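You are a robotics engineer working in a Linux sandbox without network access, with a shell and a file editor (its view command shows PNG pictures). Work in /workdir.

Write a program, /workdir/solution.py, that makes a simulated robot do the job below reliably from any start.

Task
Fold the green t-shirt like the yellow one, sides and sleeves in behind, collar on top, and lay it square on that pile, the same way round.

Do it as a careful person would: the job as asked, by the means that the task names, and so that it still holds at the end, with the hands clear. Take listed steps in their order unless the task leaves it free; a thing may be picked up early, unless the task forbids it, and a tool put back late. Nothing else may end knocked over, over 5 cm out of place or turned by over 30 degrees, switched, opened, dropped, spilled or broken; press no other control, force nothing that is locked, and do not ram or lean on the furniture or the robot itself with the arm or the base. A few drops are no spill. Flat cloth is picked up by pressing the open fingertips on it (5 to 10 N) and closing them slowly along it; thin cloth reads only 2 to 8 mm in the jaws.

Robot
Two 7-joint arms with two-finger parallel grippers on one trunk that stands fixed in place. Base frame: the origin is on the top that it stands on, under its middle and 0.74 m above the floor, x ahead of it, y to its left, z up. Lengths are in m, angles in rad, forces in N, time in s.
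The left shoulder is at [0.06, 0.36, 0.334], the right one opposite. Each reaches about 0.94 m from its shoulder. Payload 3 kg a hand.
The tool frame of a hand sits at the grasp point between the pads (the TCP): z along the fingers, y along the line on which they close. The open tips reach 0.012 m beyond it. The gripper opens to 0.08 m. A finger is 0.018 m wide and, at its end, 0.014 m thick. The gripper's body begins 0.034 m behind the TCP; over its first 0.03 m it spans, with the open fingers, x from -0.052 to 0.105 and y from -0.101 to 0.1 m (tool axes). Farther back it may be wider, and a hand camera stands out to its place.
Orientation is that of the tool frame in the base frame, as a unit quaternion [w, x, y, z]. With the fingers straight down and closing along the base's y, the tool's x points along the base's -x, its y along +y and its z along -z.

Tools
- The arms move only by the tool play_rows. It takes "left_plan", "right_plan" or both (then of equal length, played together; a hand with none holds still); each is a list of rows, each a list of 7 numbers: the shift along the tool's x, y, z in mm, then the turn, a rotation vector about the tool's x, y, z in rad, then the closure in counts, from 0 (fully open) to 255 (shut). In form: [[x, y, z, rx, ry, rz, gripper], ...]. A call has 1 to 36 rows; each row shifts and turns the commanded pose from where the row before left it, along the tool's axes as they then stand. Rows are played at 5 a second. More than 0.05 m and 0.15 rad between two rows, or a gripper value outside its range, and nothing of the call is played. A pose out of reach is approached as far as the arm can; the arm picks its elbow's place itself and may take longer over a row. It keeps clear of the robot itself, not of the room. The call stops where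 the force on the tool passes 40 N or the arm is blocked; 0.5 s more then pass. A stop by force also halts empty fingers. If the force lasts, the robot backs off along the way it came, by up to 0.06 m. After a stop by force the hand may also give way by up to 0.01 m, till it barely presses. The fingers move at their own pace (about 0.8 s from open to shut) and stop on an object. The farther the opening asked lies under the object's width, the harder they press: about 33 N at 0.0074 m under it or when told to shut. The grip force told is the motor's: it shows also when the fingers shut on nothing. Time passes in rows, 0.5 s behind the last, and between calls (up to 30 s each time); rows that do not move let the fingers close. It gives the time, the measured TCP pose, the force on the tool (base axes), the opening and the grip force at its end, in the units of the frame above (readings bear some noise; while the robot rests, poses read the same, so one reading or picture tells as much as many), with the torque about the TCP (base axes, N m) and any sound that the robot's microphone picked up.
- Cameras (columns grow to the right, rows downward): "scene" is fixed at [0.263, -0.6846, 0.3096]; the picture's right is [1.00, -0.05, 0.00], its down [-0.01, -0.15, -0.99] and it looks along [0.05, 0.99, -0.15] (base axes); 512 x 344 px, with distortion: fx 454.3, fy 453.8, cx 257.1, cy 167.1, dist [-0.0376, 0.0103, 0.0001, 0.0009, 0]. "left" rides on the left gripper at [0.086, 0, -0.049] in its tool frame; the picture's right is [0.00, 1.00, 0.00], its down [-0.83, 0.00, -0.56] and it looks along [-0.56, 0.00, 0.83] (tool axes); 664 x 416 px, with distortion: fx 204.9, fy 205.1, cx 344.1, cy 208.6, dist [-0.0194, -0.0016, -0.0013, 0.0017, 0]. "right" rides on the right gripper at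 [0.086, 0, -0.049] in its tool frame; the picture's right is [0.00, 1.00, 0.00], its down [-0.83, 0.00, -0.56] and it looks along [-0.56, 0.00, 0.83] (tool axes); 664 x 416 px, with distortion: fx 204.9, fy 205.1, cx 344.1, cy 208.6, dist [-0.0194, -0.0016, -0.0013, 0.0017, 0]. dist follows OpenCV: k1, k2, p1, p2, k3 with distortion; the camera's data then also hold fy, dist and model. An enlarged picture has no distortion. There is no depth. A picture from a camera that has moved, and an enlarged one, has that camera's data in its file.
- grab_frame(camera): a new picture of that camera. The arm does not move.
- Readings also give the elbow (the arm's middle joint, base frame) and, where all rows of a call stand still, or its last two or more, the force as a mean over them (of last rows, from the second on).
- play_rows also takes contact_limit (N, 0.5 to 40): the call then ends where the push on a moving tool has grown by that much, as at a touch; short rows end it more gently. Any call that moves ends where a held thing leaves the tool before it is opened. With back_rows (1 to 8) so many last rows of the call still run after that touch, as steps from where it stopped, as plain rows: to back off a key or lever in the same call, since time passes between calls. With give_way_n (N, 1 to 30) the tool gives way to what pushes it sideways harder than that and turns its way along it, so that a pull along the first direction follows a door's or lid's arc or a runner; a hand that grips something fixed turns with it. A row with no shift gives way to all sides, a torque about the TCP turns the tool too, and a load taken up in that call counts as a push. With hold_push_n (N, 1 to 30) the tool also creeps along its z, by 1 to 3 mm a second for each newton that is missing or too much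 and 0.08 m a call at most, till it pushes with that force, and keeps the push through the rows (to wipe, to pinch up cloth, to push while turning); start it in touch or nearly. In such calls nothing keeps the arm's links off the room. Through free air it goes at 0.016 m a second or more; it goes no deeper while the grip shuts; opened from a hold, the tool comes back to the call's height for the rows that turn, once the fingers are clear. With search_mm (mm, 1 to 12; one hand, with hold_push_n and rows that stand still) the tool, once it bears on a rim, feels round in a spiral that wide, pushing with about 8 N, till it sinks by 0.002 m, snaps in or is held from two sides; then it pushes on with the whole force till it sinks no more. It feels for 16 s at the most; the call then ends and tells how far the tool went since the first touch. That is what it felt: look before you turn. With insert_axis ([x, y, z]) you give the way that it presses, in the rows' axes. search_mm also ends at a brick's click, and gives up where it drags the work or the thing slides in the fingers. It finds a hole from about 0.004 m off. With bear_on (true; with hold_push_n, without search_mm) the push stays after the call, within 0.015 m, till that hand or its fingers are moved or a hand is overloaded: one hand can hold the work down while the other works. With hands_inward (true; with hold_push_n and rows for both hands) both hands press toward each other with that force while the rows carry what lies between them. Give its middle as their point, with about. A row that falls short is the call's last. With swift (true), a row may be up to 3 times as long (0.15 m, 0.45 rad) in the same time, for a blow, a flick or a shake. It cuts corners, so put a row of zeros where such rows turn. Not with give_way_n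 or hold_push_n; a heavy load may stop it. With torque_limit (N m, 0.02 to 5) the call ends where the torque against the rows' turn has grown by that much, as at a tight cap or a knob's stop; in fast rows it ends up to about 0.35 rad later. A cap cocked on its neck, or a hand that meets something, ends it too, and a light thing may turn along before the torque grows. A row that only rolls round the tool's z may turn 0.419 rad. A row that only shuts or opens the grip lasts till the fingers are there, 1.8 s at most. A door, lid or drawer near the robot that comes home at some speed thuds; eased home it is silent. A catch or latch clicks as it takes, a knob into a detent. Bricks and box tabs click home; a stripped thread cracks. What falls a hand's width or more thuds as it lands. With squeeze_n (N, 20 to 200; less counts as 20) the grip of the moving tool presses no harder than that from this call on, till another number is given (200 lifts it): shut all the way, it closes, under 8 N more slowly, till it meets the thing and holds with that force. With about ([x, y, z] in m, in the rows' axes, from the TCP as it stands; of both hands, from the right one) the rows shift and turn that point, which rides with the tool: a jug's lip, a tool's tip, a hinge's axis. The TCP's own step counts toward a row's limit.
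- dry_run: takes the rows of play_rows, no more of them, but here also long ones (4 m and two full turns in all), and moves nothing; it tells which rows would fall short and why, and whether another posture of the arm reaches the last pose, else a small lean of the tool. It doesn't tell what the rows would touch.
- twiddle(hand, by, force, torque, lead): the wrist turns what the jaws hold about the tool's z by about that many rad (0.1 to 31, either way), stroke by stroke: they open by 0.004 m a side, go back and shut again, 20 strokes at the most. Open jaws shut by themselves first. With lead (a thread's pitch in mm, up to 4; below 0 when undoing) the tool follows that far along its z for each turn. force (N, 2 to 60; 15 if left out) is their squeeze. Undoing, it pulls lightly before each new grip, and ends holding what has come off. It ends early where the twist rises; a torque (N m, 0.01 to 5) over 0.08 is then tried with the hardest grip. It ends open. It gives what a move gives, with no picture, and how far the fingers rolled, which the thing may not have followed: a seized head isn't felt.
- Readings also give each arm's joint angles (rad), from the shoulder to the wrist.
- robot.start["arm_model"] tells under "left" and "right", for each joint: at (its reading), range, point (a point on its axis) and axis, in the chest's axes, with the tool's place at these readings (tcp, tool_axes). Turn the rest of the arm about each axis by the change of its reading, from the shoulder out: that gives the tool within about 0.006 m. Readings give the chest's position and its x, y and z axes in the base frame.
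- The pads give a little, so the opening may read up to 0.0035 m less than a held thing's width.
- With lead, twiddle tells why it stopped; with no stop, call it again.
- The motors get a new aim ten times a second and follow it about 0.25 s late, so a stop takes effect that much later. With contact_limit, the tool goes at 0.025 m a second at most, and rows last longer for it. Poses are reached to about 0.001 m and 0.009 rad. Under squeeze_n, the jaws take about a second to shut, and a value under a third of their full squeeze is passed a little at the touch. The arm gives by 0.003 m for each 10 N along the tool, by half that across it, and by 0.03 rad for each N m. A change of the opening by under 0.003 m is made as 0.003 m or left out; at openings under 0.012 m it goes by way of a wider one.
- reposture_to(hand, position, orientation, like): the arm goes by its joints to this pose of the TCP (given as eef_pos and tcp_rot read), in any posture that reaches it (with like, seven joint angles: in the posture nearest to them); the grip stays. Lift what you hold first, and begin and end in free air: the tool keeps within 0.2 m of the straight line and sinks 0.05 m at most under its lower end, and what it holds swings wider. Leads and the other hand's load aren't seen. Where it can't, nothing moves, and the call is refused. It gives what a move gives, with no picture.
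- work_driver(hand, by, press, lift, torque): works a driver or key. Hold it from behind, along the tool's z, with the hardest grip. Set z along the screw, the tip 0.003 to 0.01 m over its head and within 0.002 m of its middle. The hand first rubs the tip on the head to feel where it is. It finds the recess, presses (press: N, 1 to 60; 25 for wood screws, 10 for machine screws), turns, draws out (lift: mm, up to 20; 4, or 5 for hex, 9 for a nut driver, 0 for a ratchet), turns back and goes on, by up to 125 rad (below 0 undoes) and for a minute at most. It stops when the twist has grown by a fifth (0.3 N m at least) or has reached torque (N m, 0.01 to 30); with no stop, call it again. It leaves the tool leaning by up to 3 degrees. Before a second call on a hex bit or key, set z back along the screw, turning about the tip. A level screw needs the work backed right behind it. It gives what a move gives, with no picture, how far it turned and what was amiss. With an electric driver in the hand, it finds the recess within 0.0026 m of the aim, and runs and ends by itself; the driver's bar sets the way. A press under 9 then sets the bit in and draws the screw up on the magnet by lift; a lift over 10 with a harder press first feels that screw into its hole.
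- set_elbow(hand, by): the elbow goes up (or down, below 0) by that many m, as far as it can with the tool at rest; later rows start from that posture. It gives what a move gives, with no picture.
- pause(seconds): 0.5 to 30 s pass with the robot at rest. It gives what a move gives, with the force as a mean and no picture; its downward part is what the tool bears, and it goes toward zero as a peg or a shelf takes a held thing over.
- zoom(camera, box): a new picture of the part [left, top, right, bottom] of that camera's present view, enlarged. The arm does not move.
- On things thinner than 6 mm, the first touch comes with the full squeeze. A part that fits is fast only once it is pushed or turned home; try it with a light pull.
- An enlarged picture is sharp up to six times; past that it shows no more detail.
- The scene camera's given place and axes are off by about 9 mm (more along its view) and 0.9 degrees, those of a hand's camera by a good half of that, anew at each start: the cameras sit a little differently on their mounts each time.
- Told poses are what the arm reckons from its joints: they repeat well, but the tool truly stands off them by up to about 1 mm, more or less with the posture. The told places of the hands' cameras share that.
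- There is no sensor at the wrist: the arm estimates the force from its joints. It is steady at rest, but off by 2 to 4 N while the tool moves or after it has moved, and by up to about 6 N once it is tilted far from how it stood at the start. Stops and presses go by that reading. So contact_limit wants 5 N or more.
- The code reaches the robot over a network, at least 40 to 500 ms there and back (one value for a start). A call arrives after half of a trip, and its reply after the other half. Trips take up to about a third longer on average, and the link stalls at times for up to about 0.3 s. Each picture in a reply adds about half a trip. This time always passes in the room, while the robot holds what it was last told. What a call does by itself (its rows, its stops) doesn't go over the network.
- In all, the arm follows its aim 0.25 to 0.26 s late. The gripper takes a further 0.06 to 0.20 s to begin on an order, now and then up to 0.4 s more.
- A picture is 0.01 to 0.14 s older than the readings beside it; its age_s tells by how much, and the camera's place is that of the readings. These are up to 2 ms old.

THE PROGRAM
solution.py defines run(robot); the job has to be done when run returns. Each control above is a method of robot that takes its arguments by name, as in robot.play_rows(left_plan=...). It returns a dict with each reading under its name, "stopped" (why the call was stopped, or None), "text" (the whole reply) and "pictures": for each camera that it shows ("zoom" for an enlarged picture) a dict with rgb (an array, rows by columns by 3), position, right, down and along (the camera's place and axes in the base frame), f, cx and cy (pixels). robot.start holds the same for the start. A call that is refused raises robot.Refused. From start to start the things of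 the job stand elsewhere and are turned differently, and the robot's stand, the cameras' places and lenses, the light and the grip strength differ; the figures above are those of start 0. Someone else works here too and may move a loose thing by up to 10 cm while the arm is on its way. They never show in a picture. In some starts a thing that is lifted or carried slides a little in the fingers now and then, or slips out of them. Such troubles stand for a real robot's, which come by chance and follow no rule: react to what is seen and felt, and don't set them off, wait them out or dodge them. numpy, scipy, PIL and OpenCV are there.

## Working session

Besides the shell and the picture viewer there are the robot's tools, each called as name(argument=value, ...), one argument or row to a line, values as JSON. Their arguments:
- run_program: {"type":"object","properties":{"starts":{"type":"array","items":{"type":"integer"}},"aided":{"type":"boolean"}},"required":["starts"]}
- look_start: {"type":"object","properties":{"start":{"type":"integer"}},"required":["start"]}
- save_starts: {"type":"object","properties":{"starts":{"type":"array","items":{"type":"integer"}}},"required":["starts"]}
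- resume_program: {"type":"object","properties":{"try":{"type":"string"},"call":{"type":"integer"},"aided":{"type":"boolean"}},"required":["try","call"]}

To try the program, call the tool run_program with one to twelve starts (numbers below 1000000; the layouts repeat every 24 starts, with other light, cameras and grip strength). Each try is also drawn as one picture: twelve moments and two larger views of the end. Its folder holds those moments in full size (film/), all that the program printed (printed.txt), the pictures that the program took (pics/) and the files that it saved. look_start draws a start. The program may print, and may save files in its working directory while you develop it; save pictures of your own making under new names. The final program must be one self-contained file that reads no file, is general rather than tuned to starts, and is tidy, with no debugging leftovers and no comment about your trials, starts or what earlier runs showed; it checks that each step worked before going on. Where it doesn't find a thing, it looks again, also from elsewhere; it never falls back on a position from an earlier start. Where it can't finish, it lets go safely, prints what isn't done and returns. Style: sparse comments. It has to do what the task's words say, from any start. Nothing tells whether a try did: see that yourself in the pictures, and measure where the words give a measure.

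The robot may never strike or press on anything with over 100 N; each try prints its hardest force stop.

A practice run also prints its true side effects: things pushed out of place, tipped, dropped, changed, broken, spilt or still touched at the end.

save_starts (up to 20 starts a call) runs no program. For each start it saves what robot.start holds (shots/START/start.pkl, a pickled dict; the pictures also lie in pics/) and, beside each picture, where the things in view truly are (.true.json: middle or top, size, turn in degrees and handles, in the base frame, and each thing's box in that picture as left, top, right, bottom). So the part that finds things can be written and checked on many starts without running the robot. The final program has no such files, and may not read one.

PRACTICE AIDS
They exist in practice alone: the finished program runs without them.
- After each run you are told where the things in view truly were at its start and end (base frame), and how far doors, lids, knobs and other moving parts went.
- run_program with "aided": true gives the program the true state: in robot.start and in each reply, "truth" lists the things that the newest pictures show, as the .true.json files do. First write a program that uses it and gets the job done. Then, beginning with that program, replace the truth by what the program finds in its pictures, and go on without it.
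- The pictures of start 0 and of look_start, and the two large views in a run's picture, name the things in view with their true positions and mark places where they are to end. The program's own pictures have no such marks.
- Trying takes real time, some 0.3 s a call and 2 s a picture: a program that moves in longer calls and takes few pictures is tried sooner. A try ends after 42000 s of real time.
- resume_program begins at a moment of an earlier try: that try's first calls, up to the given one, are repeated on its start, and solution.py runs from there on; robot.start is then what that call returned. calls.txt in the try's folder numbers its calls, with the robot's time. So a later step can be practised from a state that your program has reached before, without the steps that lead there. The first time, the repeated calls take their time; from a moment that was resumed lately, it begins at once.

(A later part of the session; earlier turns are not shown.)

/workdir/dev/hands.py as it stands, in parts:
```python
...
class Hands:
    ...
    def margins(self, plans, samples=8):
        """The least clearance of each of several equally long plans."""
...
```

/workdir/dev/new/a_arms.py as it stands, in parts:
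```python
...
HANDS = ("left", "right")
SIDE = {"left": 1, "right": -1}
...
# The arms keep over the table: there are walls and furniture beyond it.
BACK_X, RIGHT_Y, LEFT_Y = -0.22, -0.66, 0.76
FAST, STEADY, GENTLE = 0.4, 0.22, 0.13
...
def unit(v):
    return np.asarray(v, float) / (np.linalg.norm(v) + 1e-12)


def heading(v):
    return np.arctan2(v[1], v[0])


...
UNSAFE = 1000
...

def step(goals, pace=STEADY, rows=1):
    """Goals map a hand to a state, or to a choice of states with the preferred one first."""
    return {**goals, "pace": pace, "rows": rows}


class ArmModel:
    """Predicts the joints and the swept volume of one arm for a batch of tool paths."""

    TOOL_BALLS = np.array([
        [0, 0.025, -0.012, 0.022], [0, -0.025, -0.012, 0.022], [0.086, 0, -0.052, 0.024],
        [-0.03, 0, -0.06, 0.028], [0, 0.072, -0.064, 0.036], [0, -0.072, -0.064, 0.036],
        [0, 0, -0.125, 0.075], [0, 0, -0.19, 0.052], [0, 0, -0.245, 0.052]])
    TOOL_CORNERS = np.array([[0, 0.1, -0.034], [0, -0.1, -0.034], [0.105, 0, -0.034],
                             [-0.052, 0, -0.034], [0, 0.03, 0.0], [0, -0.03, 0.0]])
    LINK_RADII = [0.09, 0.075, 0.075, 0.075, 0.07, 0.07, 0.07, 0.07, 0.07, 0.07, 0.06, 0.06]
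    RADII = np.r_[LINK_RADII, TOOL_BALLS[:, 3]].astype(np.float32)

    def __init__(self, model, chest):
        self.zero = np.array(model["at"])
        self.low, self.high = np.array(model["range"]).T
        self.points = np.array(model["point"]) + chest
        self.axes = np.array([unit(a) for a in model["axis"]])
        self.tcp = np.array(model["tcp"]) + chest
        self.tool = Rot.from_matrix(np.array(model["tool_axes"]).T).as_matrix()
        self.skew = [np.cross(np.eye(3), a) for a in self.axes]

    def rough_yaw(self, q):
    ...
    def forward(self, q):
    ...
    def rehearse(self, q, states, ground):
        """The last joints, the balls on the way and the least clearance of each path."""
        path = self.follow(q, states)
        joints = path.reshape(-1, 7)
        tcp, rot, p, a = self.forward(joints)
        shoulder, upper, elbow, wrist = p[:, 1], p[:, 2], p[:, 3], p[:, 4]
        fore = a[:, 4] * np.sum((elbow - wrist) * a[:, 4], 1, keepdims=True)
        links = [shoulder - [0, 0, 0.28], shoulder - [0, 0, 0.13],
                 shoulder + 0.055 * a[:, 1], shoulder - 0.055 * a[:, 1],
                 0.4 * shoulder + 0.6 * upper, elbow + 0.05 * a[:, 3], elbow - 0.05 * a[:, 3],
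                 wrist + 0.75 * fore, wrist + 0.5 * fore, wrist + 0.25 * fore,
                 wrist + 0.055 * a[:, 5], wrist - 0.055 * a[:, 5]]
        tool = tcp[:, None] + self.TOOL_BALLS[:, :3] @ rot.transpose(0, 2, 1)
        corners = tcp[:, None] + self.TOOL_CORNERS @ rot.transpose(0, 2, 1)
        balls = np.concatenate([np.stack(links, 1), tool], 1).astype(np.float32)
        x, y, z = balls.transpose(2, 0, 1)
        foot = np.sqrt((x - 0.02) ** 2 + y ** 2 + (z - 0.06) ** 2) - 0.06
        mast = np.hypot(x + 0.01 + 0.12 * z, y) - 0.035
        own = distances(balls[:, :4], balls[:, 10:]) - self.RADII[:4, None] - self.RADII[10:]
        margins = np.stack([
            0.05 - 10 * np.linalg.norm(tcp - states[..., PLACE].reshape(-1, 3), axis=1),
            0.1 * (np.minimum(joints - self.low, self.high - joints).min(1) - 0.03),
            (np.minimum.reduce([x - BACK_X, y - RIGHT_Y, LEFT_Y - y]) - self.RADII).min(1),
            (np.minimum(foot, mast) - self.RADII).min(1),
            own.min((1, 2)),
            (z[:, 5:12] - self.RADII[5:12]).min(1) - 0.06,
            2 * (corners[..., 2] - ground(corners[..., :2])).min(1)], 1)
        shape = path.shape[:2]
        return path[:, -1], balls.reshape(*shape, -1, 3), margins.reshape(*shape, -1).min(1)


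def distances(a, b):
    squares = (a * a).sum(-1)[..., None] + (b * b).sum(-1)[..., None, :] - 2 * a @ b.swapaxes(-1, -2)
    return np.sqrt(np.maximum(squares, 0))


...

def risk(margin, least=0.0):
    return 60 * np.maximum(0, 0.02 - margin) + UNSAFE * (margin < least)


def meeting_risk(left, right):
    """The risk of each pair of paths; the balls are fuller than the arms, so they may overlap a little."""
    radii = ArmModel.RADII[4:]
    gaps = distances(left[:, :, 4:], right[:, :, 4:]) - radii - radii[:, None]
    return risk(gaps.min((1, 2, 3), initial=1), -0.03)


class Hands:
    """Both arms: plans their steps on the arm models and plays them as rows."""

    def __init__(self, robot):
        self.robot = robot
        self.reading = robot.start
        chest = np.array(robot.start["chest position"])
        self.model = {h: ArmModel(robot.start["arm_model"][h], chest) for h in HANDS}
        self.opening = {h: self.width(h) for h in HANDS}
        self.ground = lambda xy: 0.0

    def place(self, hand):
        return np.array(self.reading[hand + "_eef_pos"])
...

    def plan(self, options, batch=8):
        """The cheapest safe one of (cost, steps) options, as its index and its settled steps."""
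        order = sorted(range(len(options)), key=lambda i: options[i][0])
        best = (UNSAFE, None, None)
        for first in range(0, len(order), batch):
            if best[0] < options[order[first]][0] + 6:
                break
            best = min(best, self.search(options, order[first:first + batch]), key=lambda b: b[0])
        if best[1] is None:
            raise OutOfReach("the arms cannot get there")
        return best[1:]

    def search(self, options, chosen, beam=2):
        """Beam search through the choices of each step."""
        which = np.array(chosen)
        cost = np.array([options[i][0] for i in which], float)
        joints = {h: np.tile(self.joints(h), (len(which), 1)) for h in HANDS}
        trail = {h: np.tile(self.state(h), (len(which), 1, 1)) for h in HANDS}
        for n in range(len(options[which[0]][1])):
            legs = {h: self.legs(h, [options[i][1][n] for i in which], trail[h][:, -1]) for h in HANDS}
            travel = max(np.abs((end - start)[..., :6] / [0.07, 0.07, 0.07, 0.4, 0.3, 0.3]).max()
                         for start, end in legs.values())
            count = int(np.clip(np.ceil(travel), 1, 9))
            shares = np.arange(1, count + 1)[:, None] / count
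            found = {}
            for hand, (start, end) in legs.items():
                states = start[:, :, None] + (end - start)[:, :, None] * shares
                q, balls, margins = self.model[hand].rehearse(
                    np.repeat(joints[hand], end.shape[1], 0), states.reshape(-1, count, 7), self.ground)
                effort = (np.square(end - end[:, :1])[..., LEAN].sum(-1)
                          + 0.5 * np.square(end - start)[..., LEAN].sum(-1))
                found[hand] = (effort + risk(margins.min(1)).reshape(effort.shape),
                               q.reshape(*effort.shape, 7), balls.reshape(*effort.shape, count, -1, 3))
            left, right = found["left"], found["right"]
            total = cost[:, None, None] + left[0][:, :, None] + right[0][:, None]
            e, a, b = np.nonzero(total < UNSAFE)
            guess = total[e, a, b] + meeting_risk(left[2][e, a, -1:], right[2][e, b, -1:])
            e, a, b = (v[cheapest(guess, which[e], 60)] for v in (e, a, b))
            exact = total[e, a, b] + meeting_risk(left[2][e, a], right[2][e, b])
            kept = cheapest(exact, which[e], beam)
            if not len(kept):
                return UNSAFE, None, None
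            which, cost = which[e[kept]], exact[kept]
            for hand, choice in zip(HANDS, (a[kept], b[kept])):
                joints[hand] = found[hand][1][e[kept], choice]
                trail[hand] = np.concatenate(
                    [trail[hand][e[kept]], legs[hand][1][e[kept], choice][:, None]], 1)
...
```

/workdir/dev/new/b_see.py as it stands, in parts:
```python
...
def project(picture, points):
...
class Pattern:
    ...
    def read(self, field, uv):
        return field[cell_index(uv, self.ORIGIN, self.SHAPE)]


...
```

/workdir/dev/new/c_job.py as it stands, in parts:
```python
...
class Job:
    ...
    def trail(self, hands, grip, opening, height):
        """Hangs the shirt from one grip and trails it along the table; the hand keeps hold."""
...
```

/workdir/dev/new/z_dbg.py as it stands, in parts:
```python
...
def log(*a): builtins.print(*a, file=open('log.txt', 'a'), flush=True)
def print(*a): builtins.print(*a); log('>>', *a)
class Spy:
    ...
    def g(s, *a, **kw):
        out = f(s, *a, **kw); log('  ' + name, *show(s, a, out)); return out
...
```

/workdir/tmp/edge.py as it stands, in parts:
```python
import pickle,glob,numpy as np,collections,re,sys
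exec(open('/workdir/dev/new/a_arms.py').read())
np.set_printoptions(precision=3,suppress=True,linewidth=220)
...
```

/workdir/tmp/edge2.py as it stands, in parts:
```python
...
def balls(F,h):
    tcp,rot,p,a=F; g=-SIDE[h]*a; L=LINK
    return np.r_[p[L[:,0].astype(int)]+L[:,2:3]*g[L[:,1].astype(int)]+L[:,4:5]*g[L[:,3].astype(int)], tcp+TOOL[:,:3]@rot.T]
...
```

```bash
cd /workdir; python3 - <<'E'
import re,glob,numpy as np,collections
R=[]
for f in sorted(glob.glob('runs/018_start*/log.txt')):
    L=open(f).read().split('\n')
    for i,l in enumerate(L):
        if ' hold ' in l:
            stop=L[i+1] if 'stopped' in L[i+1] else ''
            for m in re.finditer(r'([lr]):\[([^\]]*)\] w=([\d.]+) F=\[([^\]]*)\] q=\[([^\]]*)\]',l):
                q=np.array(m[5].split(),float); p=np.array(m[2].split(),float); me=bool(stop) and {'l':'left','r':'right'}[m[1]] in stop
                R.append((q[3],q[5],me,np.linalg.norm(np.array(m[4].split(),float))))
                if me: print(f[9:17],l[2:10],l.split()[3],m[1],p,m[3],m[4],q,stop[8:150])
R=np.array(R,float)
for a in (2.5,2.6,2.7,2.8,2.9,3.0):
    print(a,[ '%.1f:%d/%d'%(b,R[k,2].sum(),k.sum()) for b in np.arange(-0.4,1.0,0.1) for k in [(abs(R[:,0]-a)<0.01)&(abs(R[:,1]-b)<0.01)] if k.sum()])
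E
```

```text
start1/l t=111.4  n=5 r [ 0.184 -0.092  0.017] 0.0032  1.5 -1.1  1.6 [ 0.4  0.3  0.6  2.8 -0.9  0.4  0.3] 'stops so far: 1, the hardest at 50 N', 'stopped in row 5 (right hand): the force on the tool passed its limit at 50 N (the readings are from 
start1/l t=209.3  n=4 r [ 0.314 -0.185  0.017] 0.0395 -1.6  0.2  1.  [ 0.4  0.3  0.1  2.8 -0.8  0.3 -0.2] 'stops so far: 2, the hardest at 61 N', 'stopped in row 2 (right hand): the force on the tool passed its limit at 61 N (the readings are from 
start10/ t=210.6  n=6 r [ 0.344 -0.186  0.015] 0.0348 -0.3  0.2 11.1 [ 0.6  0.3 -0.1  2.8 -0.6  0.1 -0.5] 'stops so far: 1, the hardest at 54 N', 'stopped in row 1 (right hand): the force on the tool passed its limit at 54 N (the readings are from 
start14/ t=163.1  n=4 r [ 0.153 -0.056  0.017] 0.0403 -0.4 -1.2  3.7 [0.5 0.4 0.6 2.8 0.7 0.3 0.5] 'stops so far: 1, the hardest at 52 N', 'stopped in row 4 (right hand): the force on the tool passed its limit at 52 N (the readings are from 
start14/ t=165.0  n=4 r [ 0.153 -0.056  0.017] 0.0403  0.1 -1.3  5.8 [0.5 0.4 0.6 2.8 0.7 0.3 0.5] 'stops so far: 2, the hardest at 53 N', 'stopped in row 4 (right hand): the force on the tool passed its limit at 53 N (the readings are from 
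start14/ t=167.2  n=4 r [ 0.154 -0.056  0.017] 0.0403 -0.7 -1.5  5.9 [0.5 0.4 0.6 2.8 0.7 0.3 0.5] 'stops so far: 3, the hardest at 53 N', 'stopped in row 1 (right hand): the force on the tool passed its limit at 47 N (the readings are from 
start2/l t=210.8  n=6 l [0.347 0.172 0.015] 0.0046 0.3 2.2 8.2 [ 0.4  0.3  0.   2.8 -0.8  0.2 -0.4] 'stops so far: 1, the hardest at 46 N', 'stopped in row 6 (left hand): the force on the tool passed its limit at 46 N (the readings are from a
start22/ t=97.5 r n=5 r [ 0.225 -0.109  0.016] 0.0034 -0.6 -2.5 10.4 [ 0.4  0.3  0.5  2.8 -1.3  0.4 -0.1] 'stops so far: 1, the hardest at 50 N', 'stopped in row 5 (right hand): the force on the tool passed its limit at 50 N (the readings are from 
start22/ t=145.0  n=5 r [ 0.159 -0.07   0.018] 0.0314  0.4 -1.6  2.1 [0.3 0.4 0.7 2.8 0.4 0.3 0.6] 'stops so far: 2, the hardest at 52 N', 'stopped in row 1 (right hand): the force on the tool passed its limit at 52 N (the readings are from 
start22/ t=172.9  n=4 r [ 0.329 -0.169  0.017] 0.0401 -1.   0.1  1.9 [ 0.5  0.3 -0.   2.8 -0.8  0.2 -0.3] 'stops so far: 3, the hardest at 58 N', 'stopped in row 2 (right hand): the force on the tool passed its limit at 58 N (the readings are from 
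start22/ t=174.5  n=4 l [0.31  0.174 0.017] 0.0400 0.5 1.4 3.  [ 0.6  0.3  0.   2.8 -0.7  0.3 -0.2] 'stops so far: 4, the hardest at 58 N', 'stopped in row 4 (left hand): the force on the tool passed its limit at 56 N (the readings are from a
start3/l t=197.2  n=5 r [ 0.321 -0.185  0.017] 0.0318  2.5 -3.2  5.1 [ 0.1  0.3  0.4  2.8 -1.   0.4 -0.1] 'stops so far: 1, the hardest at 47 N', 'stopped in row 1 (right hand): the force on the tool passed its limit at 47 N (the readings are from 
start3/l t=203.0  n=4 r [ 0.321 -0.185  0.017] 0.0048  2.  -1.5  3.9 [ 0.1  0.3  0.4  2.8 -1.   0.4 -0.1] 'stops so far: 2, the hardest at 53 N', 'stopped in row 4 (right hand): the force on the tool passed its limit at 53 N (the readings are from 
start4/l t=154.9  n=4 l [0.157 0.066 0.018] 0.0401 -1.2  1.4  1.8 [1.  0.3 0.2 2.8 1.  0.4 0.3] 'stops so far: 1, the hardest at 54 N', 'stopped in row 1 (left hand): the force on the tool passed its limit at 54 N (the readings are from a
start7/l t=154.3  n=5 l [0.152 0.07  0.017] 0.0304  3.5  1.8 11.3 [0.5 0.3 0.6 2.8 0.7 0.3 0.5] 'stops so far: 1, the hardest at 55 N', 'stopped in row 1 (left hand): the force on the tool passed its limit at 55 N (the readings are from a
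start7/l t=156.8  n=4 l [0.153 0.068 0.017] 0.0042  3.3  3.5 18.6 [0.5 0.3 0.6 2.8 0.7 0.3 0.5] 'stops so far: 2, the hardest at 55 N', 'stopped in row 4 (left hand): the force on the tool passed its limit at 54 N (the readings are from a
start7/l t=180.8  n=4 l [0.345 0.181 0.016] 0.0400 -4.5  5.6 31.  [-0.6  0.7  1.   2.8  1.  -0.2 -2.3] 'stops so far: 3, the hardest at 68 N', 'stopped in row 4 (left hand): the force on the tool passed its limit at 68 N (the readings are from a
start7/l t=182.8  n=4 l [0.346 0.181 0.017] 0.0400 1.2 2.3 0.4 [-0.6  0.7  1.   2.8  1.  -0.2 -2.3] 'stops so far: 4, the hardest at 68 N', 'stopped in row 4 (left hand): the force on the tool passed its limit at 66 N (the readings are from a
start7/l t=184.5  n=4 l [0.346 0.182 0.017] 0.0400  1.9  3.4 10.5 [-0.6  0.7  1.   2.8  1.  -0.2 -2.3] 'stops so far: 5, the hardest at 68 N', 'stopped in row 4 (left hand): the force on the tool passed its limit at 58 N (the readings are from a
start7/l t=186.4  n=6 l [0.347 0.181 0.016] 0.0047  1.6  4.8 19.2 [-0.6  0.7  1.   2.8  1.  -0.2 -2.3] 'stops so far: 6, the hardest at 68 N', 'stopped in row 6 (left hand): the force on the tool passed its limit at 48 N (the readings are from a
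2.5 ['0.1:0/3', '0.2:0/100', '0.3:0/20']
2.6 ['0.1:0/28', '0.2:0/30', '0.3:0/1', '0.6:0/3', '0.7:0/3', '0.8:0/1']
2.7 ['0.1:0/17', '0.2:0/9', '0.4:0/6', '0.5:0/2', '0.6:0/1', '0.7:0/19', '0.8:0/30', '0.9:0/2']
2.8 ['-0.2:4/6', '-0.1:0/5', '-0.0:0/5', '0.1:1/16', '0.2:2/17', '0.3:8/57', '0.4:5/32', '0.6:0/2']
2.9 ['0.2:0/4']
3.0 []
```

```bash
cd /workdir; python3 - <<'E'
import pickle,glob,json
for s in (0,1,2,3,4,10):
    f=sorted(glob.glob(f'runs/018_start{s}/p*_top.pkl'))
    p,t=pickle.load(open(f[-1],'rb')); print(s,{k:v for k,v in t.items() if k not in('name','box')})
    p,t=pickle.load(open(f[-2],'rb')); print('   ',{k:v for k,v in t.items() if k not in('name','box')})
print(open(glob.glob('shots/0/pics/*scene.true.json')[0]).read()[:2500])
for s in range(24):
    try:
        T=[t for f in glob.glob(f'shots/{s}/pics/*.true.json') for t in (lambda d: d if isinstance(d,list) else d.get('things',[]))(json.load(open(f))) if 'yellow' in t['name']]
        print(s,T[0].get('middle') or T[0].get('top'),end=' | ')
    except Exception as e: print(s,'-',end=' | ')
E
cat dev/mock.py; cat dev/mocks.sh
```

```text
0 {'centre': [0.329, 0.437, 0.057], 'corners': [[0.226, 0.527, 0.049], [0.242, 0.332, 0.044], [0.432, 0.358, 0.069], [0.412, 0.526, 0.067]], 'top_z': 0.082, 'own_corners': [[0.254, 0.37, 0.046], [0.272, 0.535, 0.033], [0.291, 0.418, 0.048], [0.259, 0.474, 0.061]], 'lies_open': 0.29, 'neck': [0.223, 0.423, 0.043]}
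    {'centre': [0.402, 0.016, 0.01], 'corners': [[0.332, 0.207, 0.012], [0.32, -0.189, 0.02], [0.488, -0.191, 0.006], [0.485, 0.2, 0.014]], 'top_z': 0.03, 'own_corners': [[0.343, -0.186, 0.002], [0.498, -0.153, 0.022], [0.345, 0.097, 0.001], [0.453, 0.115, 0.004]], 'lies_open': 0.47, 'neck': [0.408, 0.202, 0.002]}
1 {'centre': [0.331, 0.434, 0.056], 'corners': [[0.22, 0.52, 0.061], [0.246, 0.322, 0.057], [0.425, 0.353, 0.061], [0.415, 0.517, 0.049]], 'top_z': 0.079, 'own_corners': [[0.246, 0.373, 0.046], [0.236, 0.491, 0.06], [0.292, 0.41, 0.053], [0.275, 0.463, 0.057]], 'lies_open': 0.28, 'neck': [0.22, 0.423, 0.043]}
    {'centre': [0.404, 0.005, 0.008], 'corners': [[0.307, -0.22, 0.002], [0.498, -0.215, 0.003], [0.475, 0.203, 0.014], [0.356, 0.22, 0.005]], 'top_z': 0.026, 'own_corners': [[0.363, -0.224, 0.002], [0.443, -0.215, 0.005], [0.341, 0.111, 0.001], [0.459, 0.103, 0.005]], 'lies_open': 0.5, 'neck': [0.409, 0.205, 0.002]}
2 {'centre': [0.341, 0.438, 0.057], 'corners': [[0.242, 0.531, 0.062], [0.252, 0.339, 0.049], [0.44, 0.362, 0.059], [0.429, 0.518, 0.072]], 'top_z': 0.087, 'own_corners': [[0.258, 0.374, 0.053], [0.237, 0.511, 0.055], [0.305, 0.414, 0.046], [0.274, 0.453, 0.057]], 'lies_open': 0.27, 'neck': [0.238, 0.435, 0.043]}
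    {'centre': [0.409, -0.005, 0.008], 'corners': [[0.344, 0.193, 0.015], [0.321, -0.227, 0.011], [0.489, -0.199, 0.022], [0.491, 0.193, 0.009]], 'top_z': 0.036, 'own_corners': [[0.375, -0.213, 0.002], [0.428, -0.209, 0.015], [0.337, 0.094, 0.001], [0.473, 0.103, 0.005]], 'lies_open': 0.47, 'neck': [0.42, 0.193, 0.002]}
3 {'centre': [0.343, 0.433, 0.058], 'corners': [[0.236, 0.521, 0.053], [0.253, 0.335, 0.043], [0.429, 0.356, 0.057], [0.421, 0.522, 0.08]], 'top_z': 0.088, 'own_corners': [[0.287, 0.331, 0.002], [0.245, 0.497, 0.045], [0.33, 0.432, 0.047], [0.269, 0.439, 0.048]], 'lies_open': 0.28, 'neck': [0.233, 0.441, 0.043]}
    {'centre': [0.406, 0.012, 0.008], 'corners': [[0.315, -0.208, 0.004], [0.489, -0.217, 0.013], [0.489, 0.208, 0.008], [0.344, 0.208, 0.02]], 'top_z': 0.026, 'own_corners': [[0.38, -0.214, 0.002], [0.445, -0.215, 0.002], [0.352, 0.103, 0.001], [0.46, 0.121, 0.005]], 'lies_open': 0.49, 'neck': [0.419, 0.21, 0.002]}
4 {'centre': [0.331, 0.434, 0.055], 'corners': [[0.23, 0.531, 0.055], [0.258, 0.32, 0.025], [0.433, 0.363, 0.055], [0.415, 0.524, 0.068]], 'top_z': 0.082, 'own_corners': [[0.258, 0.32, 0.025], [0.23, 0.484, 0.048], [0.287, 0.425, 0.047], [0.263, 0.446, 0.054]], 'lies_open': 0.29, 'neck': [0.222, 0.422, 0.043]}
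    {'centre': [0.397, 0.006, 0.008], 'corners': [[0.327, 0.206, 0.01], [0.3, -0.221, 0.009], [0.481, -0.22, 0.004], [0.482, 0.195, 0.004]], 'top_z': 0.026, 'own_corners': [[0.354, -0.228, 0.002], [0.426, -0.217, 0.009], [0.332, 0.108, 0.001], [0.432, 0.104, 0.007]], 'lies_open': 0.49, 'neck': [0.395, 0.204, 0.002]}
10 {'centre': [0.353, 0.441, 0.06], 'corners': [[0.245, 0.529, 0.062], [0.286, 0.316, 0.025], [0.437, 0.369, 0.079], [0.436, 0.527, 0.071]], 'top_z': 0.095, 'own_corners': [[0.286, 0.316, 0.025], [0.252, 0.526, 0.046], [0.321, 0.397, 0.054], [0.296, 0.416, 0.048]], 'lies_open': 0.28, 'neck': [0.248, 0.463, 0.043]}
    {'centre': [0.408, -0.01, 0.009], 'corners': [[0.324, 0.218, 0.014], [0.337, -0.21, 0.015], [0.48, -0.206, 0.009], [0.477, 0.207, 0.021]], 'top_z': 0.03, 'own_corners': [[0.438, 0.187, 0.01], [0.373, 0.218, 0.004], [0.455, -0.101, 0.006], [0.34, -0.123, 0.002]], 'lies_open': 0.46, 'neck': [0.402, -0.208, 0.002]}
{"time_s": 0.0, "things": [{"name": "green t-shirt", "centre": [0.217, 0.018, 0.022], "corners": [[0.109, -0.01, 0.011], [0.269, -0.1, 0.005], [0.328, 0.033, 0.015], [0.216, 0.113, 0.017]], "top_z": 0.065, "own_corners": [[0.268, 0.04, 0.003], [0.212, 0.013, 0.002], [0.185, 0.081, 0.001], [0.258, -0.098, 0.002]], "lies_open": 0.22, "neck": [0.17, -0.016, 0.002], "box": [131, 244, 267, 321]}, {"name": "folded yellow t-shirt", "centre": [0.319, 0.435, 0.031], "size": [0.189, 0.229, 0.021], "yaw": 91.0, "tilt": 0, "foot_top_z": [0.021, 0.042], "box": [207, 200, 298, 223]}, {"name": "folded cream t-shirt", "centre": [0.32, 0.443, 0.01], "size": [0.189, 0.229, 0.021], "yaw": 89.0, "tilt": 0, "foot_top_z": [-0.002, 0.022], "box": [209, 218, 298, 230]}]}
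0 None | 1 None | 2 None | 3 None | 4 None | 5 None | 6 None | 7 None | 8 None | 9 - | 10 None | 11 - | 12 None | 13 - | 14 None | 15 None | 16 None | 17 - | 18 None | 19 None | 20 None | 21 - | 22 None | 23 None | import sys,os,pickle,importlib.util,time
import numpy as np,cv2
from scipy.spatial.transform import Rotation as Rot
class Static:
    def __init__(s,seed):
        s.poly=np.array([[0.19,0.2],[0.49,0.2],[0.49,-0.08],[0.55,-0.07],[0.58,-0.17],[0.49,-0.21],[0.19,-0.21],[0.10,-0.17],[0.13,-0.07],[0.19,-0.08]])
    def advance(s,dt,tools): pass
    def width(s,h): return 0.004
    def floor(s,p,R,w): return 0.004
    def force(s,h): return np.zeros(3)
    def draw(s,im,proj): cv2.fillPoly(im,[proj(np.c_[s.poly,np.full(len(s.poly),0.004)]).astype(np.int32)],(45,125,65))
    def truth(s): return {'name':'green t-shirt','own_corners':[[*s.poly[i],0] for i in(0,1,4,7)],'neck':[0.34,-0.22,0],'lies_open':1}
def pile_y(start): return 0.535 if start%24==7 else 0.335 if start%24 in(9,11,13,17,21) else 0.435
class Refused(Exception): pass
def tostate(S,p,R):
    up=R.apply([0,0,-1]); lean=np.arccos(np.clip(up[2],-1,1))*S.unit(up[:2]); u=Rot.from_rotvec([lean[1],-lean[0],0])*R
    return np.r_[p,S.heading(u.apply([-1,0,0])),lean,0]
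class Mock:
    Refused=Refused
    def __init__(s,S,start,cloth):
        s.S=S; d=pickle.load(open(f'/workdir/shots/{start%24}/start.pkl','rb')); s.d=d; s.cloth=cloth
        s.M={h:S.ArmModel(d['arm_model'][h],np.array(d['chest position'])) for h in S.HANDS}
        s.q={h:np.array(d[h+'_joint angles']) for h in S.HANDS}; s.w={h:0.08 for h in S.HANDS}; s.t=0; s.np=0
        if os.environ.get('STATE'):
            r=pickle.load(open(os.environ['STATE'],'rb'))
            for h in S.HANDS:
                s.q[h]=np.array(r[h+'_joint angles']); s.w[h]=r[h+'_grip_width']
        s.dy=pile_y(start)-0.435; s.err=np.random.default_rng(start).normal(size=3)*[0.005,0.005,0.008]; s.cpu=time.process_time(); s.pressed=set()
        s.start=dict(s.read(),arm_model=d['arm_model']); s.start['pictures']={c:s.render(c) for c in('scene','left','right')}
    def pose(s,h):
        p,R,_,_=s.M[h].forward(s.q[h][None]); return p[0],Rot.from_matrix(R[0])
    def read(s,stopped=None):
        r={'time':s.t,'stopped':stopped,'text':stopped or '','pictures':{},'chest position':s.d['chest position'],'truth':[s.cloth.truth()]}
        for h in s.q:
            p,R=s.pose(h); r[h+'_eef_pos']=p.tolist(); r[h+'_tcp_rot']=np.roll(R.as_quat(),1).tolist(); r[h+'_joint angles']=s.q[h].tolist()
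            r[h+'_grip_width']=max(s.w[h],s.cloth.width(h)) if s.w[h]<0.002 else s.w[h]; r[h+'_grasp_force']=25 if s.w[h]<0.002 else 0; r[h+'_ft_force']=(s.cloth.force(h)+[0,0,7.0*(h in s.pressed)]).tolist()
        return r
    def tick(s,dt):
        s.t+=dt; s.cloth.advance(dt,{h:(*s.pose(h),s.w[h]) for h in s.q})
    def goto(s,h,p,R): s.q[h]=s.M[h].follow(s.q[h][None],tostate(s.S,p,R)[None,None])[0,-1]
    def play_rows(s,left_plan=None,right_plan=None,swift=False,hold_push_n=None,contact_limit=None,**kw):
        plans={h:np.array(p) for h,p in(('left',left_plan),('right',right_plan)) if p is not None}
        n={len(p) for p in plans.values()}; assert len(n)==1; n=n.pop(); assert 1<=n<=36
        assert not(swift and hold_push_n)
        k=3 if swift else 1
        for p in plans.values():
            assert np.linalg.norm(p[:,:3],axis=1).max()<=50*k+1e-6 and np.linalg.norm(p[:,3:6],axis=1).max()<=0.15*k+1e-6 and p[:,6].min()>=0 and p[:,6].max()<=255
        cur={h:s.pose(h) for h in plans}; stopped=None
        s.pressed=set(plans) if hold_push_n else set()
        if hold_push_n:
            for h in plans:
                p,R=cur[h]; z=R.apply([0,0,1]); drop=min(0.08,(p[2]-0.012-s.cloth.floor(p,R,s.w[h]))/-z[2]); cur[h]=(p+z*drop,R); s.goto(h,*cur[h])
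            s.tick(1.0)
        f0={h:s.cloth.force(h) for h in plans}
        for i in range(n):
            sub=max(2,int(max(np.linalg.norm(p[i,:3]) for p in plans.values())/2.5)) if contact_limit else 2
            for j in range(1,sub+1):
                for h,p in plans.items():
                    s.goto(h,cur[h][0]+cur[h][1].apply(p[i,:3])/1000*j/sub,cur[h][1]*Rot.from_rotvec(p[i,3:6]*j/sub))
                    s.w[h]+=np.clip(0.08*(1-p[i,6]/255)-s.w[h],-0.01,0.01)
                s.tick(0.1)
                if contact_limit and any(np.linalg.norm(s.cloth.force(h)-f0[h])>contact_limit for h in plans): stopped='touch'; break
            if stopped: break
            for h,p in plans.items(): cur[h]=(cur[h][0]+cur[h][1].apply(p[i,:3])/1000,cur[h][1]*Rot.from_rotvec(p[i,3:6]))
        for j in range(8):
            for h,p in plans.items(): s.w[h]+=np.clip(0.08*(1-p[i,6]/255)-s.w[h],-0.01,0.01)
            s.tick(0.1)
        return s.read(stopped)
    def pause(s,seconds): s.tick(seconds); return s.read()
    def reposture_to(s,hand,position,orientation,like=None):
        if like is not None: s.q[hand]=np.array(like,float)
        for k in range(10): s.goto(hand,np.array(position),Rot.from_quat(np.roll(orientation,-1)))
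        s.tick(3); return s.read()
    def render(s,c,box=None):
        pic={k:v for k,v in s.d['pictures'][c].items() if k not in('dist','fy','rgb')}; H,W=s.d['pictures'][c]['rgb'].shape[:2]
        if c!='scene':
            p,R=s.pose(c); pic.update(position=p+R.apply([0.086,0,-0.049]),right=R.apply([0,1,0]),down=R.apply([-0.8287,0,-0.5597]),along=R.apply([-0.5597,0,0.8287]))
        if box is not None:
            k=min(W/(box[2]-box[0]),H/(box[3]-box[1])); cx,cy=(box[0]+box[2])/2,(box[1]+box[3])/2
            pic.update(f=pic['f']*k,cx=W/2+(pic['cx']-cx)*k,cy=H/2+(pic['cy']-cy)*k)
        told=dict(pic)
        if c=='left': pic['position']=pic['position']+s.err[0]*pic['right']+s.err[1]*pic["down"]+s.err[2]*pic["along"]
        im=np.full((H,W,3),(190,180,175),np.uint8); proj=lambda P:s.S.project(pic,np.asarray(P,float))
        def rect(x0,x1,y0,y1,z,col):
            v,u=np.indices((H,W)); d=((u-pic['cx'])/pic['f'])[...,None]*pic['right']+((v-pic['cy'])/pic['f'])[...,None]*pic['down']+pic['along']
            t=(z-pic['position'][2])/np.minimum(d[...,2],-1e-6); P=pic['position']+d*t[...,None]
            im[(P[...,0]>x0)&(P[...,0]<x1)&(P[...,1]>y0+s.dy)&(P[...,1]<y1+s.dy)]=col
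        rect(-0.2,0.52,-0.73,0.81,0,(112,88,150)); rect(0.205,0.434,0.348,0.537,0.02,(170,160,150)); rect(0.217,0.434,0.34,0.529,0.042,(205,150,50))
        rect(0.205,0.22,0.38,0.39,0.042,(170,120,40)); rect(0.205,0.22,0.48,0.49,0.042,(170,120,40)); rect(0.25,0.27,0.39,0.48,0.042,(170,120,40))
        s.cloth.draw(im,proj,pic) if hasattr(s.cloth,'x') else s.cloth.draw(im,proj)
        told['rgb']=im; return told
    def grab_frame(s,camera,box=None):
        s.tick(0.4); r=s.read(); p=s.render(camera,box); r['pictures']={camera if box is None else 'zoom':p}
        s.np+=1; os.makedirs('pics',exist_ok=True); cv2.imwrite(f'pics/{s.np:03d}_{camera}.png',p['rgb'][:,:,::-1]); return r
    def zoom(s,camera,box): return s.grab_frame(camera,box)
if __name__=='__main__':
    import shutil
    for start in map(int,sys.argv[2:]):
        d=f'/workdir/runs/m_start{start}'; shutil.rmtree(d,ignore_errors=True); os.makedirs(d); os.chdir(d)
        sp=importlib.util.spec_from_file_location('sol','/workdir/solution.py'); S=importlib.util.module_from_spec(sp); sp.loader.exec_module(S)
        if sys.argv[1]=='static': cloth=Static(start)
        else:
            sys.path.insert(0,'/workdir/dev'); import cloth as C; cloth=C.Cloth(start,sys.argv[1],(0.32,pile_y(start)))
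        m=Mock(S,start,cloth); t=time.time(); S.run(m); print('start',start,'sim %.0f real %.0f'%(m.t,time.time()-t),cloth.report() if hasattr(cloth,'report') else '')
#!/bin/bash
# usage: mocks.sh kind:start ...
cd /workdir; export OMP_NUM_THREADS=1
printf '%s\n' "$@" | xargs -P2 -I{} bash -c 'a={}; k=${a%:*}; s=${a#*:}; o=$(python3 dev/mock.py $k $s 2>&1 | sed -e "s/hanging the shirt by its //; s/folding the //; s/ side behind//; s/drawing the shirt out by its //; s/shirt across and onto the //" | uniq -c | sed "s/^ *1 //; s/^ *//" | tr "\n" ";" | cut -c1-600); echo "== $a: $o"; grep -E "find_pile" runs/m_start$s/log.txt | cut -c1-120; echo "   infeasible: $(grep -B1 -E "best \[.10[0-9][0-9].0.\]" runs/m_start$s/log.txt | grep -oE "plan [0-9]+ options.*" | grep 10..\\.0 | sed "s/cpu ...//" | sort | uniq -c | tr "\n" ";") repos $(grep -c repo runs/m_start$s/log.txt)"'
```

```bash
cd /workdir; python3 - <<'E'
import cv2,numpy as np,glob
ims=[]
for s in (0,1,2,3,4,10):
    im=cv2.imread(f'runs/018_start{s}/film.png'); h,w=im.shape[:2]
    a=im[600:,:640]; g=(a[...,1].astype(int)>1.2*a[...,2])&(a[...,1].astype(int)>1.2*a[...,0]); g=cv2.morphologyEx(g.astype(np.uint8),cv2.MORPH_OPEN,np.ones((4,4)))
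    f=cv2.imread(sorted(glob.glob(f'runs/018_start{s}/film/*'))[-1]); g=(f[...,1].astype(int)>1.15*f[...,2])&(f[...,1].astype(int)>1.15*f[...,0]); g=cv2.morphologyEx(g.astype(np.uint8),cv2.MORPH_OPEN,np.ones((3,3)))
    n,lab,st,c=cv2.connectedComponentsWithStats(g); k=1+np.argmax(st[1:,4]); x,y=c[k].astype(int); r=int(st[k,2]*0.75)
    f=cv2.copyMakeBorder(f,200,200,200,200,0); crop=f[y+200-r*2//3:y+200+r*2//3,x+200-r:x+200+r]; ims.append(cv2.resize(crop,(480,320),interpolation=cv2.INTER_CUBIC))
cv2.imwrite('tmp/a.png',np.vstack([np.hstack(ims[:3]),np.hstack(ims[3:])]))
E
```

```text
(no output)
```

View /workdir/tmp/a.png

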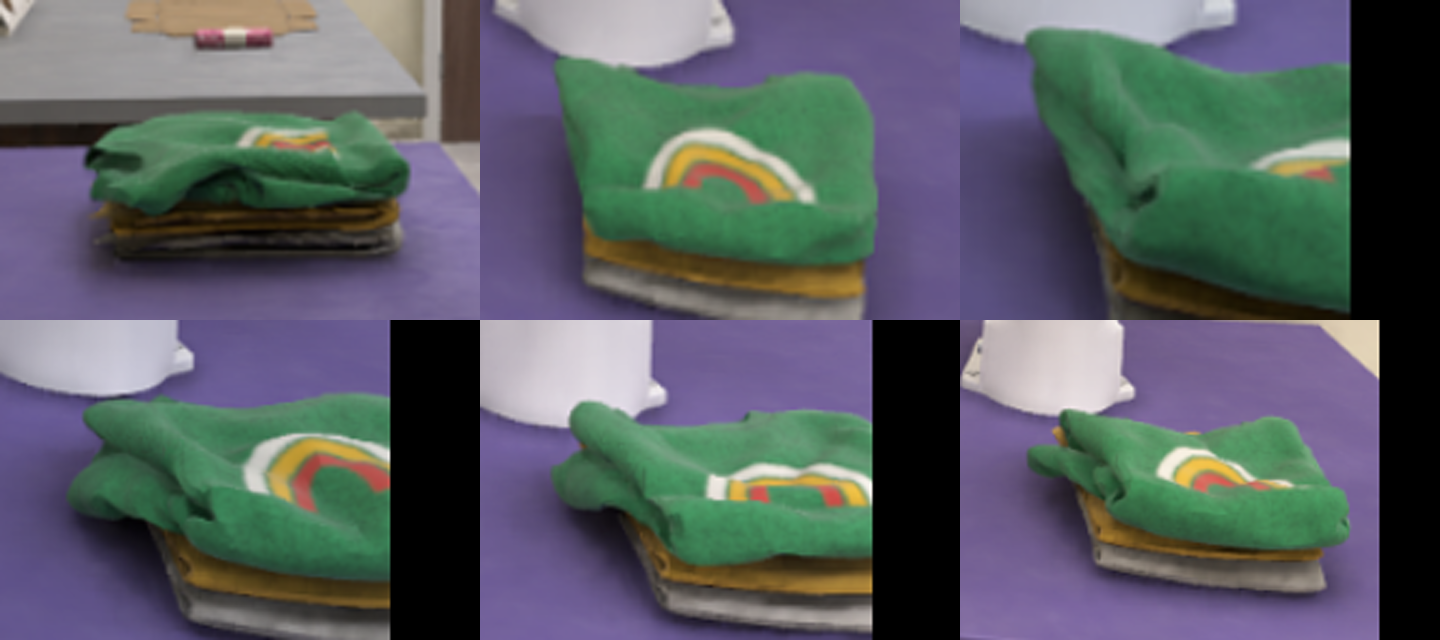

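```bash
cd /workdir; cp -r dev/new dev/v18; python3 - <<'E'
import re
p='dev/new/a_arms.py'; s=open(p).read()
def rep(a,b,n=1):
    global s
    assert s.count(a)>=1,a
    s=s.replace(a,b)
rep("BACK_X, RIGHT_Y, LEFT_Y = -0.22, -0.66, 0.76","BACK_X, RIGHT_Y, LEFT_Y = -0.2, -0.66, 0.76")
a=s.index("    TOOL_BALLS = np.array(["); b=s.index("    TOOL_CORNERS")
s=s[:a]+'''    # A joint, how far from it along its link and how far toward the other arm, and a radius.
    LINK_BALLS = np.array([
        [1, -0.27, 0, 0.09], [1, -0.13, -0.02, 0.07], [1, 0, 0.065, 0.064], [1, 0, -0.065, 0.064],
        [2, -0.21, 0.01, 0.065], [2, -0.1, 0, 0.062], [3, 0, 0.05, 0.062], [3, 0, -0.05, 0.062],
        [4, -0.3, 0, 0.062], [4, -0.22, 0, 0.06], [4, -0.15, 0.06, 0.05], [4, -0.075, 0.085, 0.045],
        [4, 0, 0.075, 0.06], [4, 0, 0, 0.056]])
    TOOL_BALLS = np.array([
        [0, 0, -0.245, 0.052], [0, 0, -0.19, 0.054], [0, 0, -0.13, 0.05], [0.055, 0, -0.12, 0.036],
        [0, 0, -0.07, 0.038], [0, 0.07, -0.064, 0.038], [0, -0.07, -0.064, 0.038],
        [-0.04, 0, -0.075, 0.027], [0.086, 0, -0.052, 0.026],
        [0, 0.025, -0.012, 0.018], [0, -0.025, -0.012, 0.018]])
'''+s[b:]
rep('''    LINK_RADII = [0.09, 0.075, 0.075, 0.075, 0.07, 0.07, 0.07, 0.07, 0.07, 0.07, 0.06, 0.06]
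    RADII = np.r_[LINK_RADII, TOOL_BALLS[:, 3]].astype(np.float32)

    def __init__(self, model, chest):
''','''    RADII = np.r_[LINK_BALLS[:, 3], TOOL_BALLS[:, 3]].astype(np.float32)
    COLUMN, LINKS, WRIST_ON = slice(0, 4), slice(4, 14), slice(11, None)

    def __init__(self, model, chest, side):
        self.side = side
''')
a=s.index("        shoulder, upper, elbow, wrist = p[:, 1]"); b=s.index("        tool = tcp[:, None] + self.TOOL_BALLS")
s=s[:a]+'''        joint = self.LINK_BALLS[:, 0].astype(int)
        links = p[:, joint] - self.side * (self.LINK_BALLS[:, 1:2] * a[:, joint // 2 * 2]
                                           + self.LINK_BALLS[:, 2:3] * a[:, joint // 2 * 2 + 1])
'''+s[b:]
rep("np.concatenate([np.stack(links, 1), tool], 1)","np.concatenate([links, tool], 1)")
rep("        own = distances(balls[:, :4], balls[:, 10:]) - self.RADII[:4, None] - self.RADII[10:]\n",
    "        own = (distances(balls[:, self.COLUMN], balls[:, self.WRIST_ON])\n               - self.RADII[self.COLUMN, None] - self.RADII[self.WRIST_ON])\n")
rep("(z[:, 5:12] - self.RADII[5:12]).min(1) - 0.06","(z - self.RADII)[:, self.LINKS].min(1) - 0.06")
a=s.index("def risk(margin"); b=s.index("class Hands:")
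s=s[:a]+'''def gap_between(left, right):
    """The least gap between the arms on each pair of paths."""
    gaps = distances(left, right) - ArmModel.RADII - ArmModel.RADII[:, None]
    return gaps.min((1, 2, 3), initial=1)


'''+s[b:]
rep('''ArmModel(robot.start["arm_model"][h], chest) for h in HANDS}''','''ArmModel(robot.start["arm_model"][h], chest, SIDE[h]) for h in HANDS}''')
rep('''        self.ground = lambda xy: 0.0
''','''        self.ground = lambda xy: 0.0
        self.clearance = 0.025
''')
rep('''    def plan(self, options, batch=8):''','''    def risk(self, margin):
        return 100 * np.maximum(0, self.clearance - margin) + UNSAFE * (margin < 0)

    def plan(self, options, batch=8):''')
rep('''                found[hand] = (effort + risk(margins.min(1)).reshape(effort.shape),
                               q.reshape(*effort.shape, 7), balls.reshape(*effort.shape, count, -1, 3))''',
'''                # A tightly bent arm presses unsteadily.
                bent = 40 * np.maximum(0, q[:, 3] - 2.7) * steps[0]["pressing"]
                found[hand] = (effort + (self.risk(margins.min(1)) + bent).reshape(effort.shape),
                               q.reshape(*effort.shape, 7), balls.reshape(*effort.shape, count, -1, 3))''')
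rep('''            legs = {h: self.legs(h, [options[i][1][n] for i in which], trail[h][:, -1]) for h in HANDS}''',
'''            steps = [options[i][1][n] for i in which]
            legs = {h: self.legs(h, steps, trail[h][:, -1]) for h in HANDS}''')
rep("meeting_risk(left[2][e, a, -1:], right[2][e, b, -1:])","self.risk(gap_between(left[2][e, a, -1:], right[2][e, b, -1:]))")
rep("meeting_risk(left[2][e, a], right[2][e, b])","self.risk(gap_between(left[2][e, a], right[2][e, b]))")
rep('''def step(goals, pace=STEADY, rows=1):''','''def step(goals, pace=STEADY, rows=1, pressing=False):''')
rep('''"pace": pace, "rows": rows}''','''"pace": pace, "rows": rows, "pressing": pressing}''')
open(p,'w').write(s)
E
cat > tmp/edge3.py <<'E'
import pickle,glob,numpy as np,collections,re,sys
exec(open('/workdir/dev/new/a_arms.py').read())
np.set_printoptions(precision=3,suppress=True,linewidth=220)
D=pickle.load(open('/workdir/tmp/edge_all.pkl','rb'))
am,ch,out=pickle.load(open('/workdir/runs/019_start0/edge.pkl','rb')); M={h:ArmModel(am[h],np.array(ch),SIDE[h]) for h in HANDS}
def ev(q,h,s=None):
    if s is None:
        from scipy.spatial.transform import Rotation as Rot
        p,R,_,_=M[h].forward(q[None]); R=Rot.from_matrix(R[0]); up=R.apply([0,0,-1]); lean=np.arccos(up[2])*unit(up[:2]); s=np.r_[p[0],heading((Rot.from_rotvec([lean[1],-lean[0],0])*R).apply([-1,0,0])),lean,0]
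    _,b,m=M[h].rehearse(q[None],s[None,None],lambda xy:-1); return b,m[0]
for d in D:
    E={h:ev(d['q'][h],h,d['s'][h]) for h in HANDS}; d['gap']=gap_between(E['left'][0],E['right'][0])[0]; d['m']={h:E[h][1] for h in HANDS}
for lab in ('meet','hit','blocked','ok'): print(lab,np.percentile([d['gap'] for d in D if d['lab']==lab],[0,10,25,50,75,90,100]))
for d in D:
    if d['lab']=='body':
        h='left' if d['t'].startswith('left') else 'right'; print(d['start'],d['kind'],d['phase'],h,d['s'][h][:6],d['q'][h],d['m'][h],'%.3f'%d['gap'])
for k,n in ((3,'mast'),(4,'own')):
    S=sorted([(d['m'][h][k],h,i) for i,d in enumerate(D) if d['lab']=='ok' for h in HANDS])[:8]
    for v,h,i in S: print(n,'%.3f'%v,h,D[i]['s'][h][:6],'dev %.2f'%D[i]['dev'])
b,m=ev(np.array([1.0,0.4,0.4,2.1,-0.3,0.6,1.0]),'left'); b2,m2=ev(np.array([0.3,0.3,0.1,2.4,-0.1,0.4,-0.6]),'right'); print(m,gap_between(b,b2)); print(b[0,0])
E
python3 tmp/edge3.py
```

```text
meet [-0.027 -0.019 -0.013 -0.003  0.004  0.016  0.039]
hit [-0.023 -0.018 -0.016 -0.011 -0.006 -0.003  0.006]
blocked [-0.023 -0.019 -0.016 -0.006  0.01   0.02   0.039]
ok [-0.018  0.038  0.079  0.122  0.159  0.257  0.332]
0 cross wide left [ 0.325  0.351  0.183 -0.749 -0.035  0.207] [-0.935 -1.127  1.08   3.032  1.208  1.316 -1.634] [ 0.05  -0.003  0.082 -0.019  0.042  0.246  2.358] 0.107
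0 cross mid left [ 0.325  0.35   0.183 -0.749 -0.035  0.207] [-0.934 -1.127  1.08   3.032  1.208  1.316 -1.632] [ 0.05  -0.003  0.081 -0.019  0.042  0.246  2.358] 0.111
0 cross near left [ 0.325  0.35   0.183 -0.749 -0.035  0.207] [-0.93  -1.129  1.08   3.032  1.21   1.316 -1.628] [ 0.05  -0.003  0.081 -0.019  0.042  0.246  2.358] 0.111
0 cross back left [ 0.325  0.349  0.183 -0.747 -0.034  0.209] [-0.93  -1.127  1.08   3.032  1.21   1.316 -1.628] [ 0.05  -0.003  0.081 -0.019  0.042  0.246  2.358] 0.144
1 body near right [ 0.065 -0.009  0.215  1.367  0.235  0.262] [ 0.874 -0.297  0.597  2.63   0.403  1.1   -0.188] [ 0.05   0.038  0.096 -0.018  0.161  0.309  2.419] 0.167
1 pile wide left [ 0.292  0.257  0.205 -0.424 -0.006  0.104] [-0.632 -1.639  1.187  3.03   1.29   1.726 -0.939] [ 0.05  -0.002 -0.027 -0.011  0.039  0.175  2.405] 0.168
1 pile near left [ 0.292  0.257  0.205 -0.424 -0.006  0.104] [-0.632 -1.639  1.187  3.03   1.29   1.726 -0.937] [ 0.05  -0.002 -0.027 -0.011  0.039  0.175  2.405] 0.130
1 pile back left [ 0.293  0.256  0.205 -0.424 -0.006  0.104] [-0.632 -1.639  1.187  3.03   1.292  1.726 -0.937] [ 0.05  -0.002 -0.027 -0.011  0.039  0.175  2.405] 0.075
11 cross wide left [ 0.326  0.338  0.199 -1.12  -0.059  0.272] [-0.897 -1.143  0.995  3.032  1.194  1.367 -1.986] [ 0.05  -0.002  0.074 -0.017  0.046  0.245  2.394] 0.092
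11 cross mid left [ 0.326  0.338  0.199 -1.12  -0.059  0.272] [-0.897 -1.143  0.995  3.032  1.194  1.367 -1.986] [ 0.05  -0.002  0.074 -0.018  0.046  0.245  2.395] 0.106
11 cross near left [ 0.326  0.338  0.199 -1.12  -0.059  0.272] [-0.897 -1.143  0.995  3.032  1.194  1.367 -1.986] [ 0.05  -0.002  0.074 -0.018  0.046  0.245  2.395] 0.115
11 cross back left [ 0.327  0.338  0.199 -1.12  -0.059  0.272] [-0.897 -1.141  0.995  3.032  1.194  1.367 -1.986] [ 0.05  -0.002  0.073 -0.017  0.046  0.245  2.395] 0.159
3 body near right [ 0.066 -0.059  0.144  1.404  0.291  0.22 ] [ 0.635 -0.316  0.869  2.831  0.653  0.909 -0.464] [ 0.05   0.018  0.073 -0.013  0.114  0.251  2.273] 0.197
mast -0.032 left [ 0.051 -0.07   0.296 -0.085  0.217 -0.001] dev 0.01
mast -0.031 left [ 0.337 -0.051  0.15  -0.109 -0.409  0.245] dev 0.19
mast -0.028 left [ 0.05  -0.138  0.282 -1.613  0.017 -0.177] dev 0.02
mast -0.022 left [ 0.31  -0.054  0.126  0.008 -0.347  0.202] dev 0.02
mast -0.022 right [ 0.05   0.058  0.152  0.045  0.365 -0.135] dev 0.02
mast -0.019 left [ 0.05  -0.108  0.261 -0.762  0.259  0.026] dev 0.01
mast -0.017 right [ 0.304  0.028  0.13   0.028 -0.303 -0.006] dev 0.02
mast -0.014 left [ 0.364  0.067  0.149 -0.111 -0.391  0.244] dev 0.00
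own 0.006 right [ 0.367 -0.159  0.147 -0.057 -0.433  0.027] dev 0.00
own 0.007 right [ 0.367 -0.159  0.146 -0.061 -0.429  0.025] dev 0.01
own 0.008 right [ 0.339 -0.159  0.132  0.059 -0.235 -0.212] dev 1.96
own 0.009 right [ 0.363 -0.137  0.16   0.151 -0.28  -0.245] dev 2.52
own 0.013 left [ 0.317  0.112  0.145 -0.1   -0.413  0.045] dev 0.01
own 0.015 left [ 0.367  0.17   0.17  -1.316 -0.081  0.322] dev 0.22
own 0.016 left [ 0.318  0.112  0.143 -0.108 -0.411  0.045] dev 0.00
own 0.019 left [ 0.252  0.399  0.305 -1.559  0.338  0.371] dev 0.01
[0.05  0.091 0.141 0.072 0.302 0.226 2.297] [0.005]
[[ 0.06   0.36   0.064]
 [ 0.077  0.371  0.204]
 [ 0.005  0.325  0.334]
 [ 0.115  0.395  0.334]
 [ 0.073  0.324  0.433]
 [ 0.105  0.289  0.533]
 [ 0.089  0.171  0.603]
 [ 0.186  0.19   0.588]
 [ 0.158  0.065  0.581]
 [ 0.159  0.015  0.519]
 [ 0.099 -0.027  0.463]
 [ 0.075 -0.074  0.404]
 [ 0.085 -0.122  0.346]
 [ 0.16  -0.124  0.349]
 [ 0.156 -0.209  0.394]
 [ 0.157 -0.213  0.339]
 [ 0.16  -0.219  0.279]
 [ 0.115 -0.188  0.265]
 [ 0.162 -0.224  0.22 ]
 [ 0.202 -0.167  0.21 ]
 [ 0.122 -0.282  0.217]
 [ 0.194 -0.246  0.228]
 [ 0.092 -0.176  0.195]
 [ 0.178 -0.208  0.16 ]
 [ 0.149 -0.249  0.163]]
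```

```bash
cd /workdir; python3 - <<'E'
import pickle,cv2,numpy as np
exec(open('dev/new/a_arms.py').read()); exec(open('dev/new/b_see.py').read())
ims=[]
for s in (0,22,7,14):
    d=pickle.load(open(f'shots/{s}/start.pkl','rb')); p=d['pictures']['scene']; im=cv2.resize(p['rgb'][:,:,::-1],None,fx=1.5,fy=1.5,interpolation=cv2.INTER_CUBIC); print(s,np.round(p['position'],2))
    for sl,col in ((0.12,(0,0,255)),(0.3,(0,255,0))):
        for z in np.arange(0,0.8,0.1):
            uv=project(p,np.array([-0.01-sl*z,0,z]))*1.5; cv2.circle(im,tuple(uv.astype(int)),3,col,-1)
    ims.append(im)
cv2.imwrite('tmp/a.png',np.vstack([np.hstack(ims[:2]),np.hstack(ims[2:])]))
E
```

```text
0 [ 0.26 -0.68  0.31]
22 [ 0.3  -0.7   0.45]
7 [1.08 0.42 0.49]
14 [ 1.1  -0.11  0.54]
```

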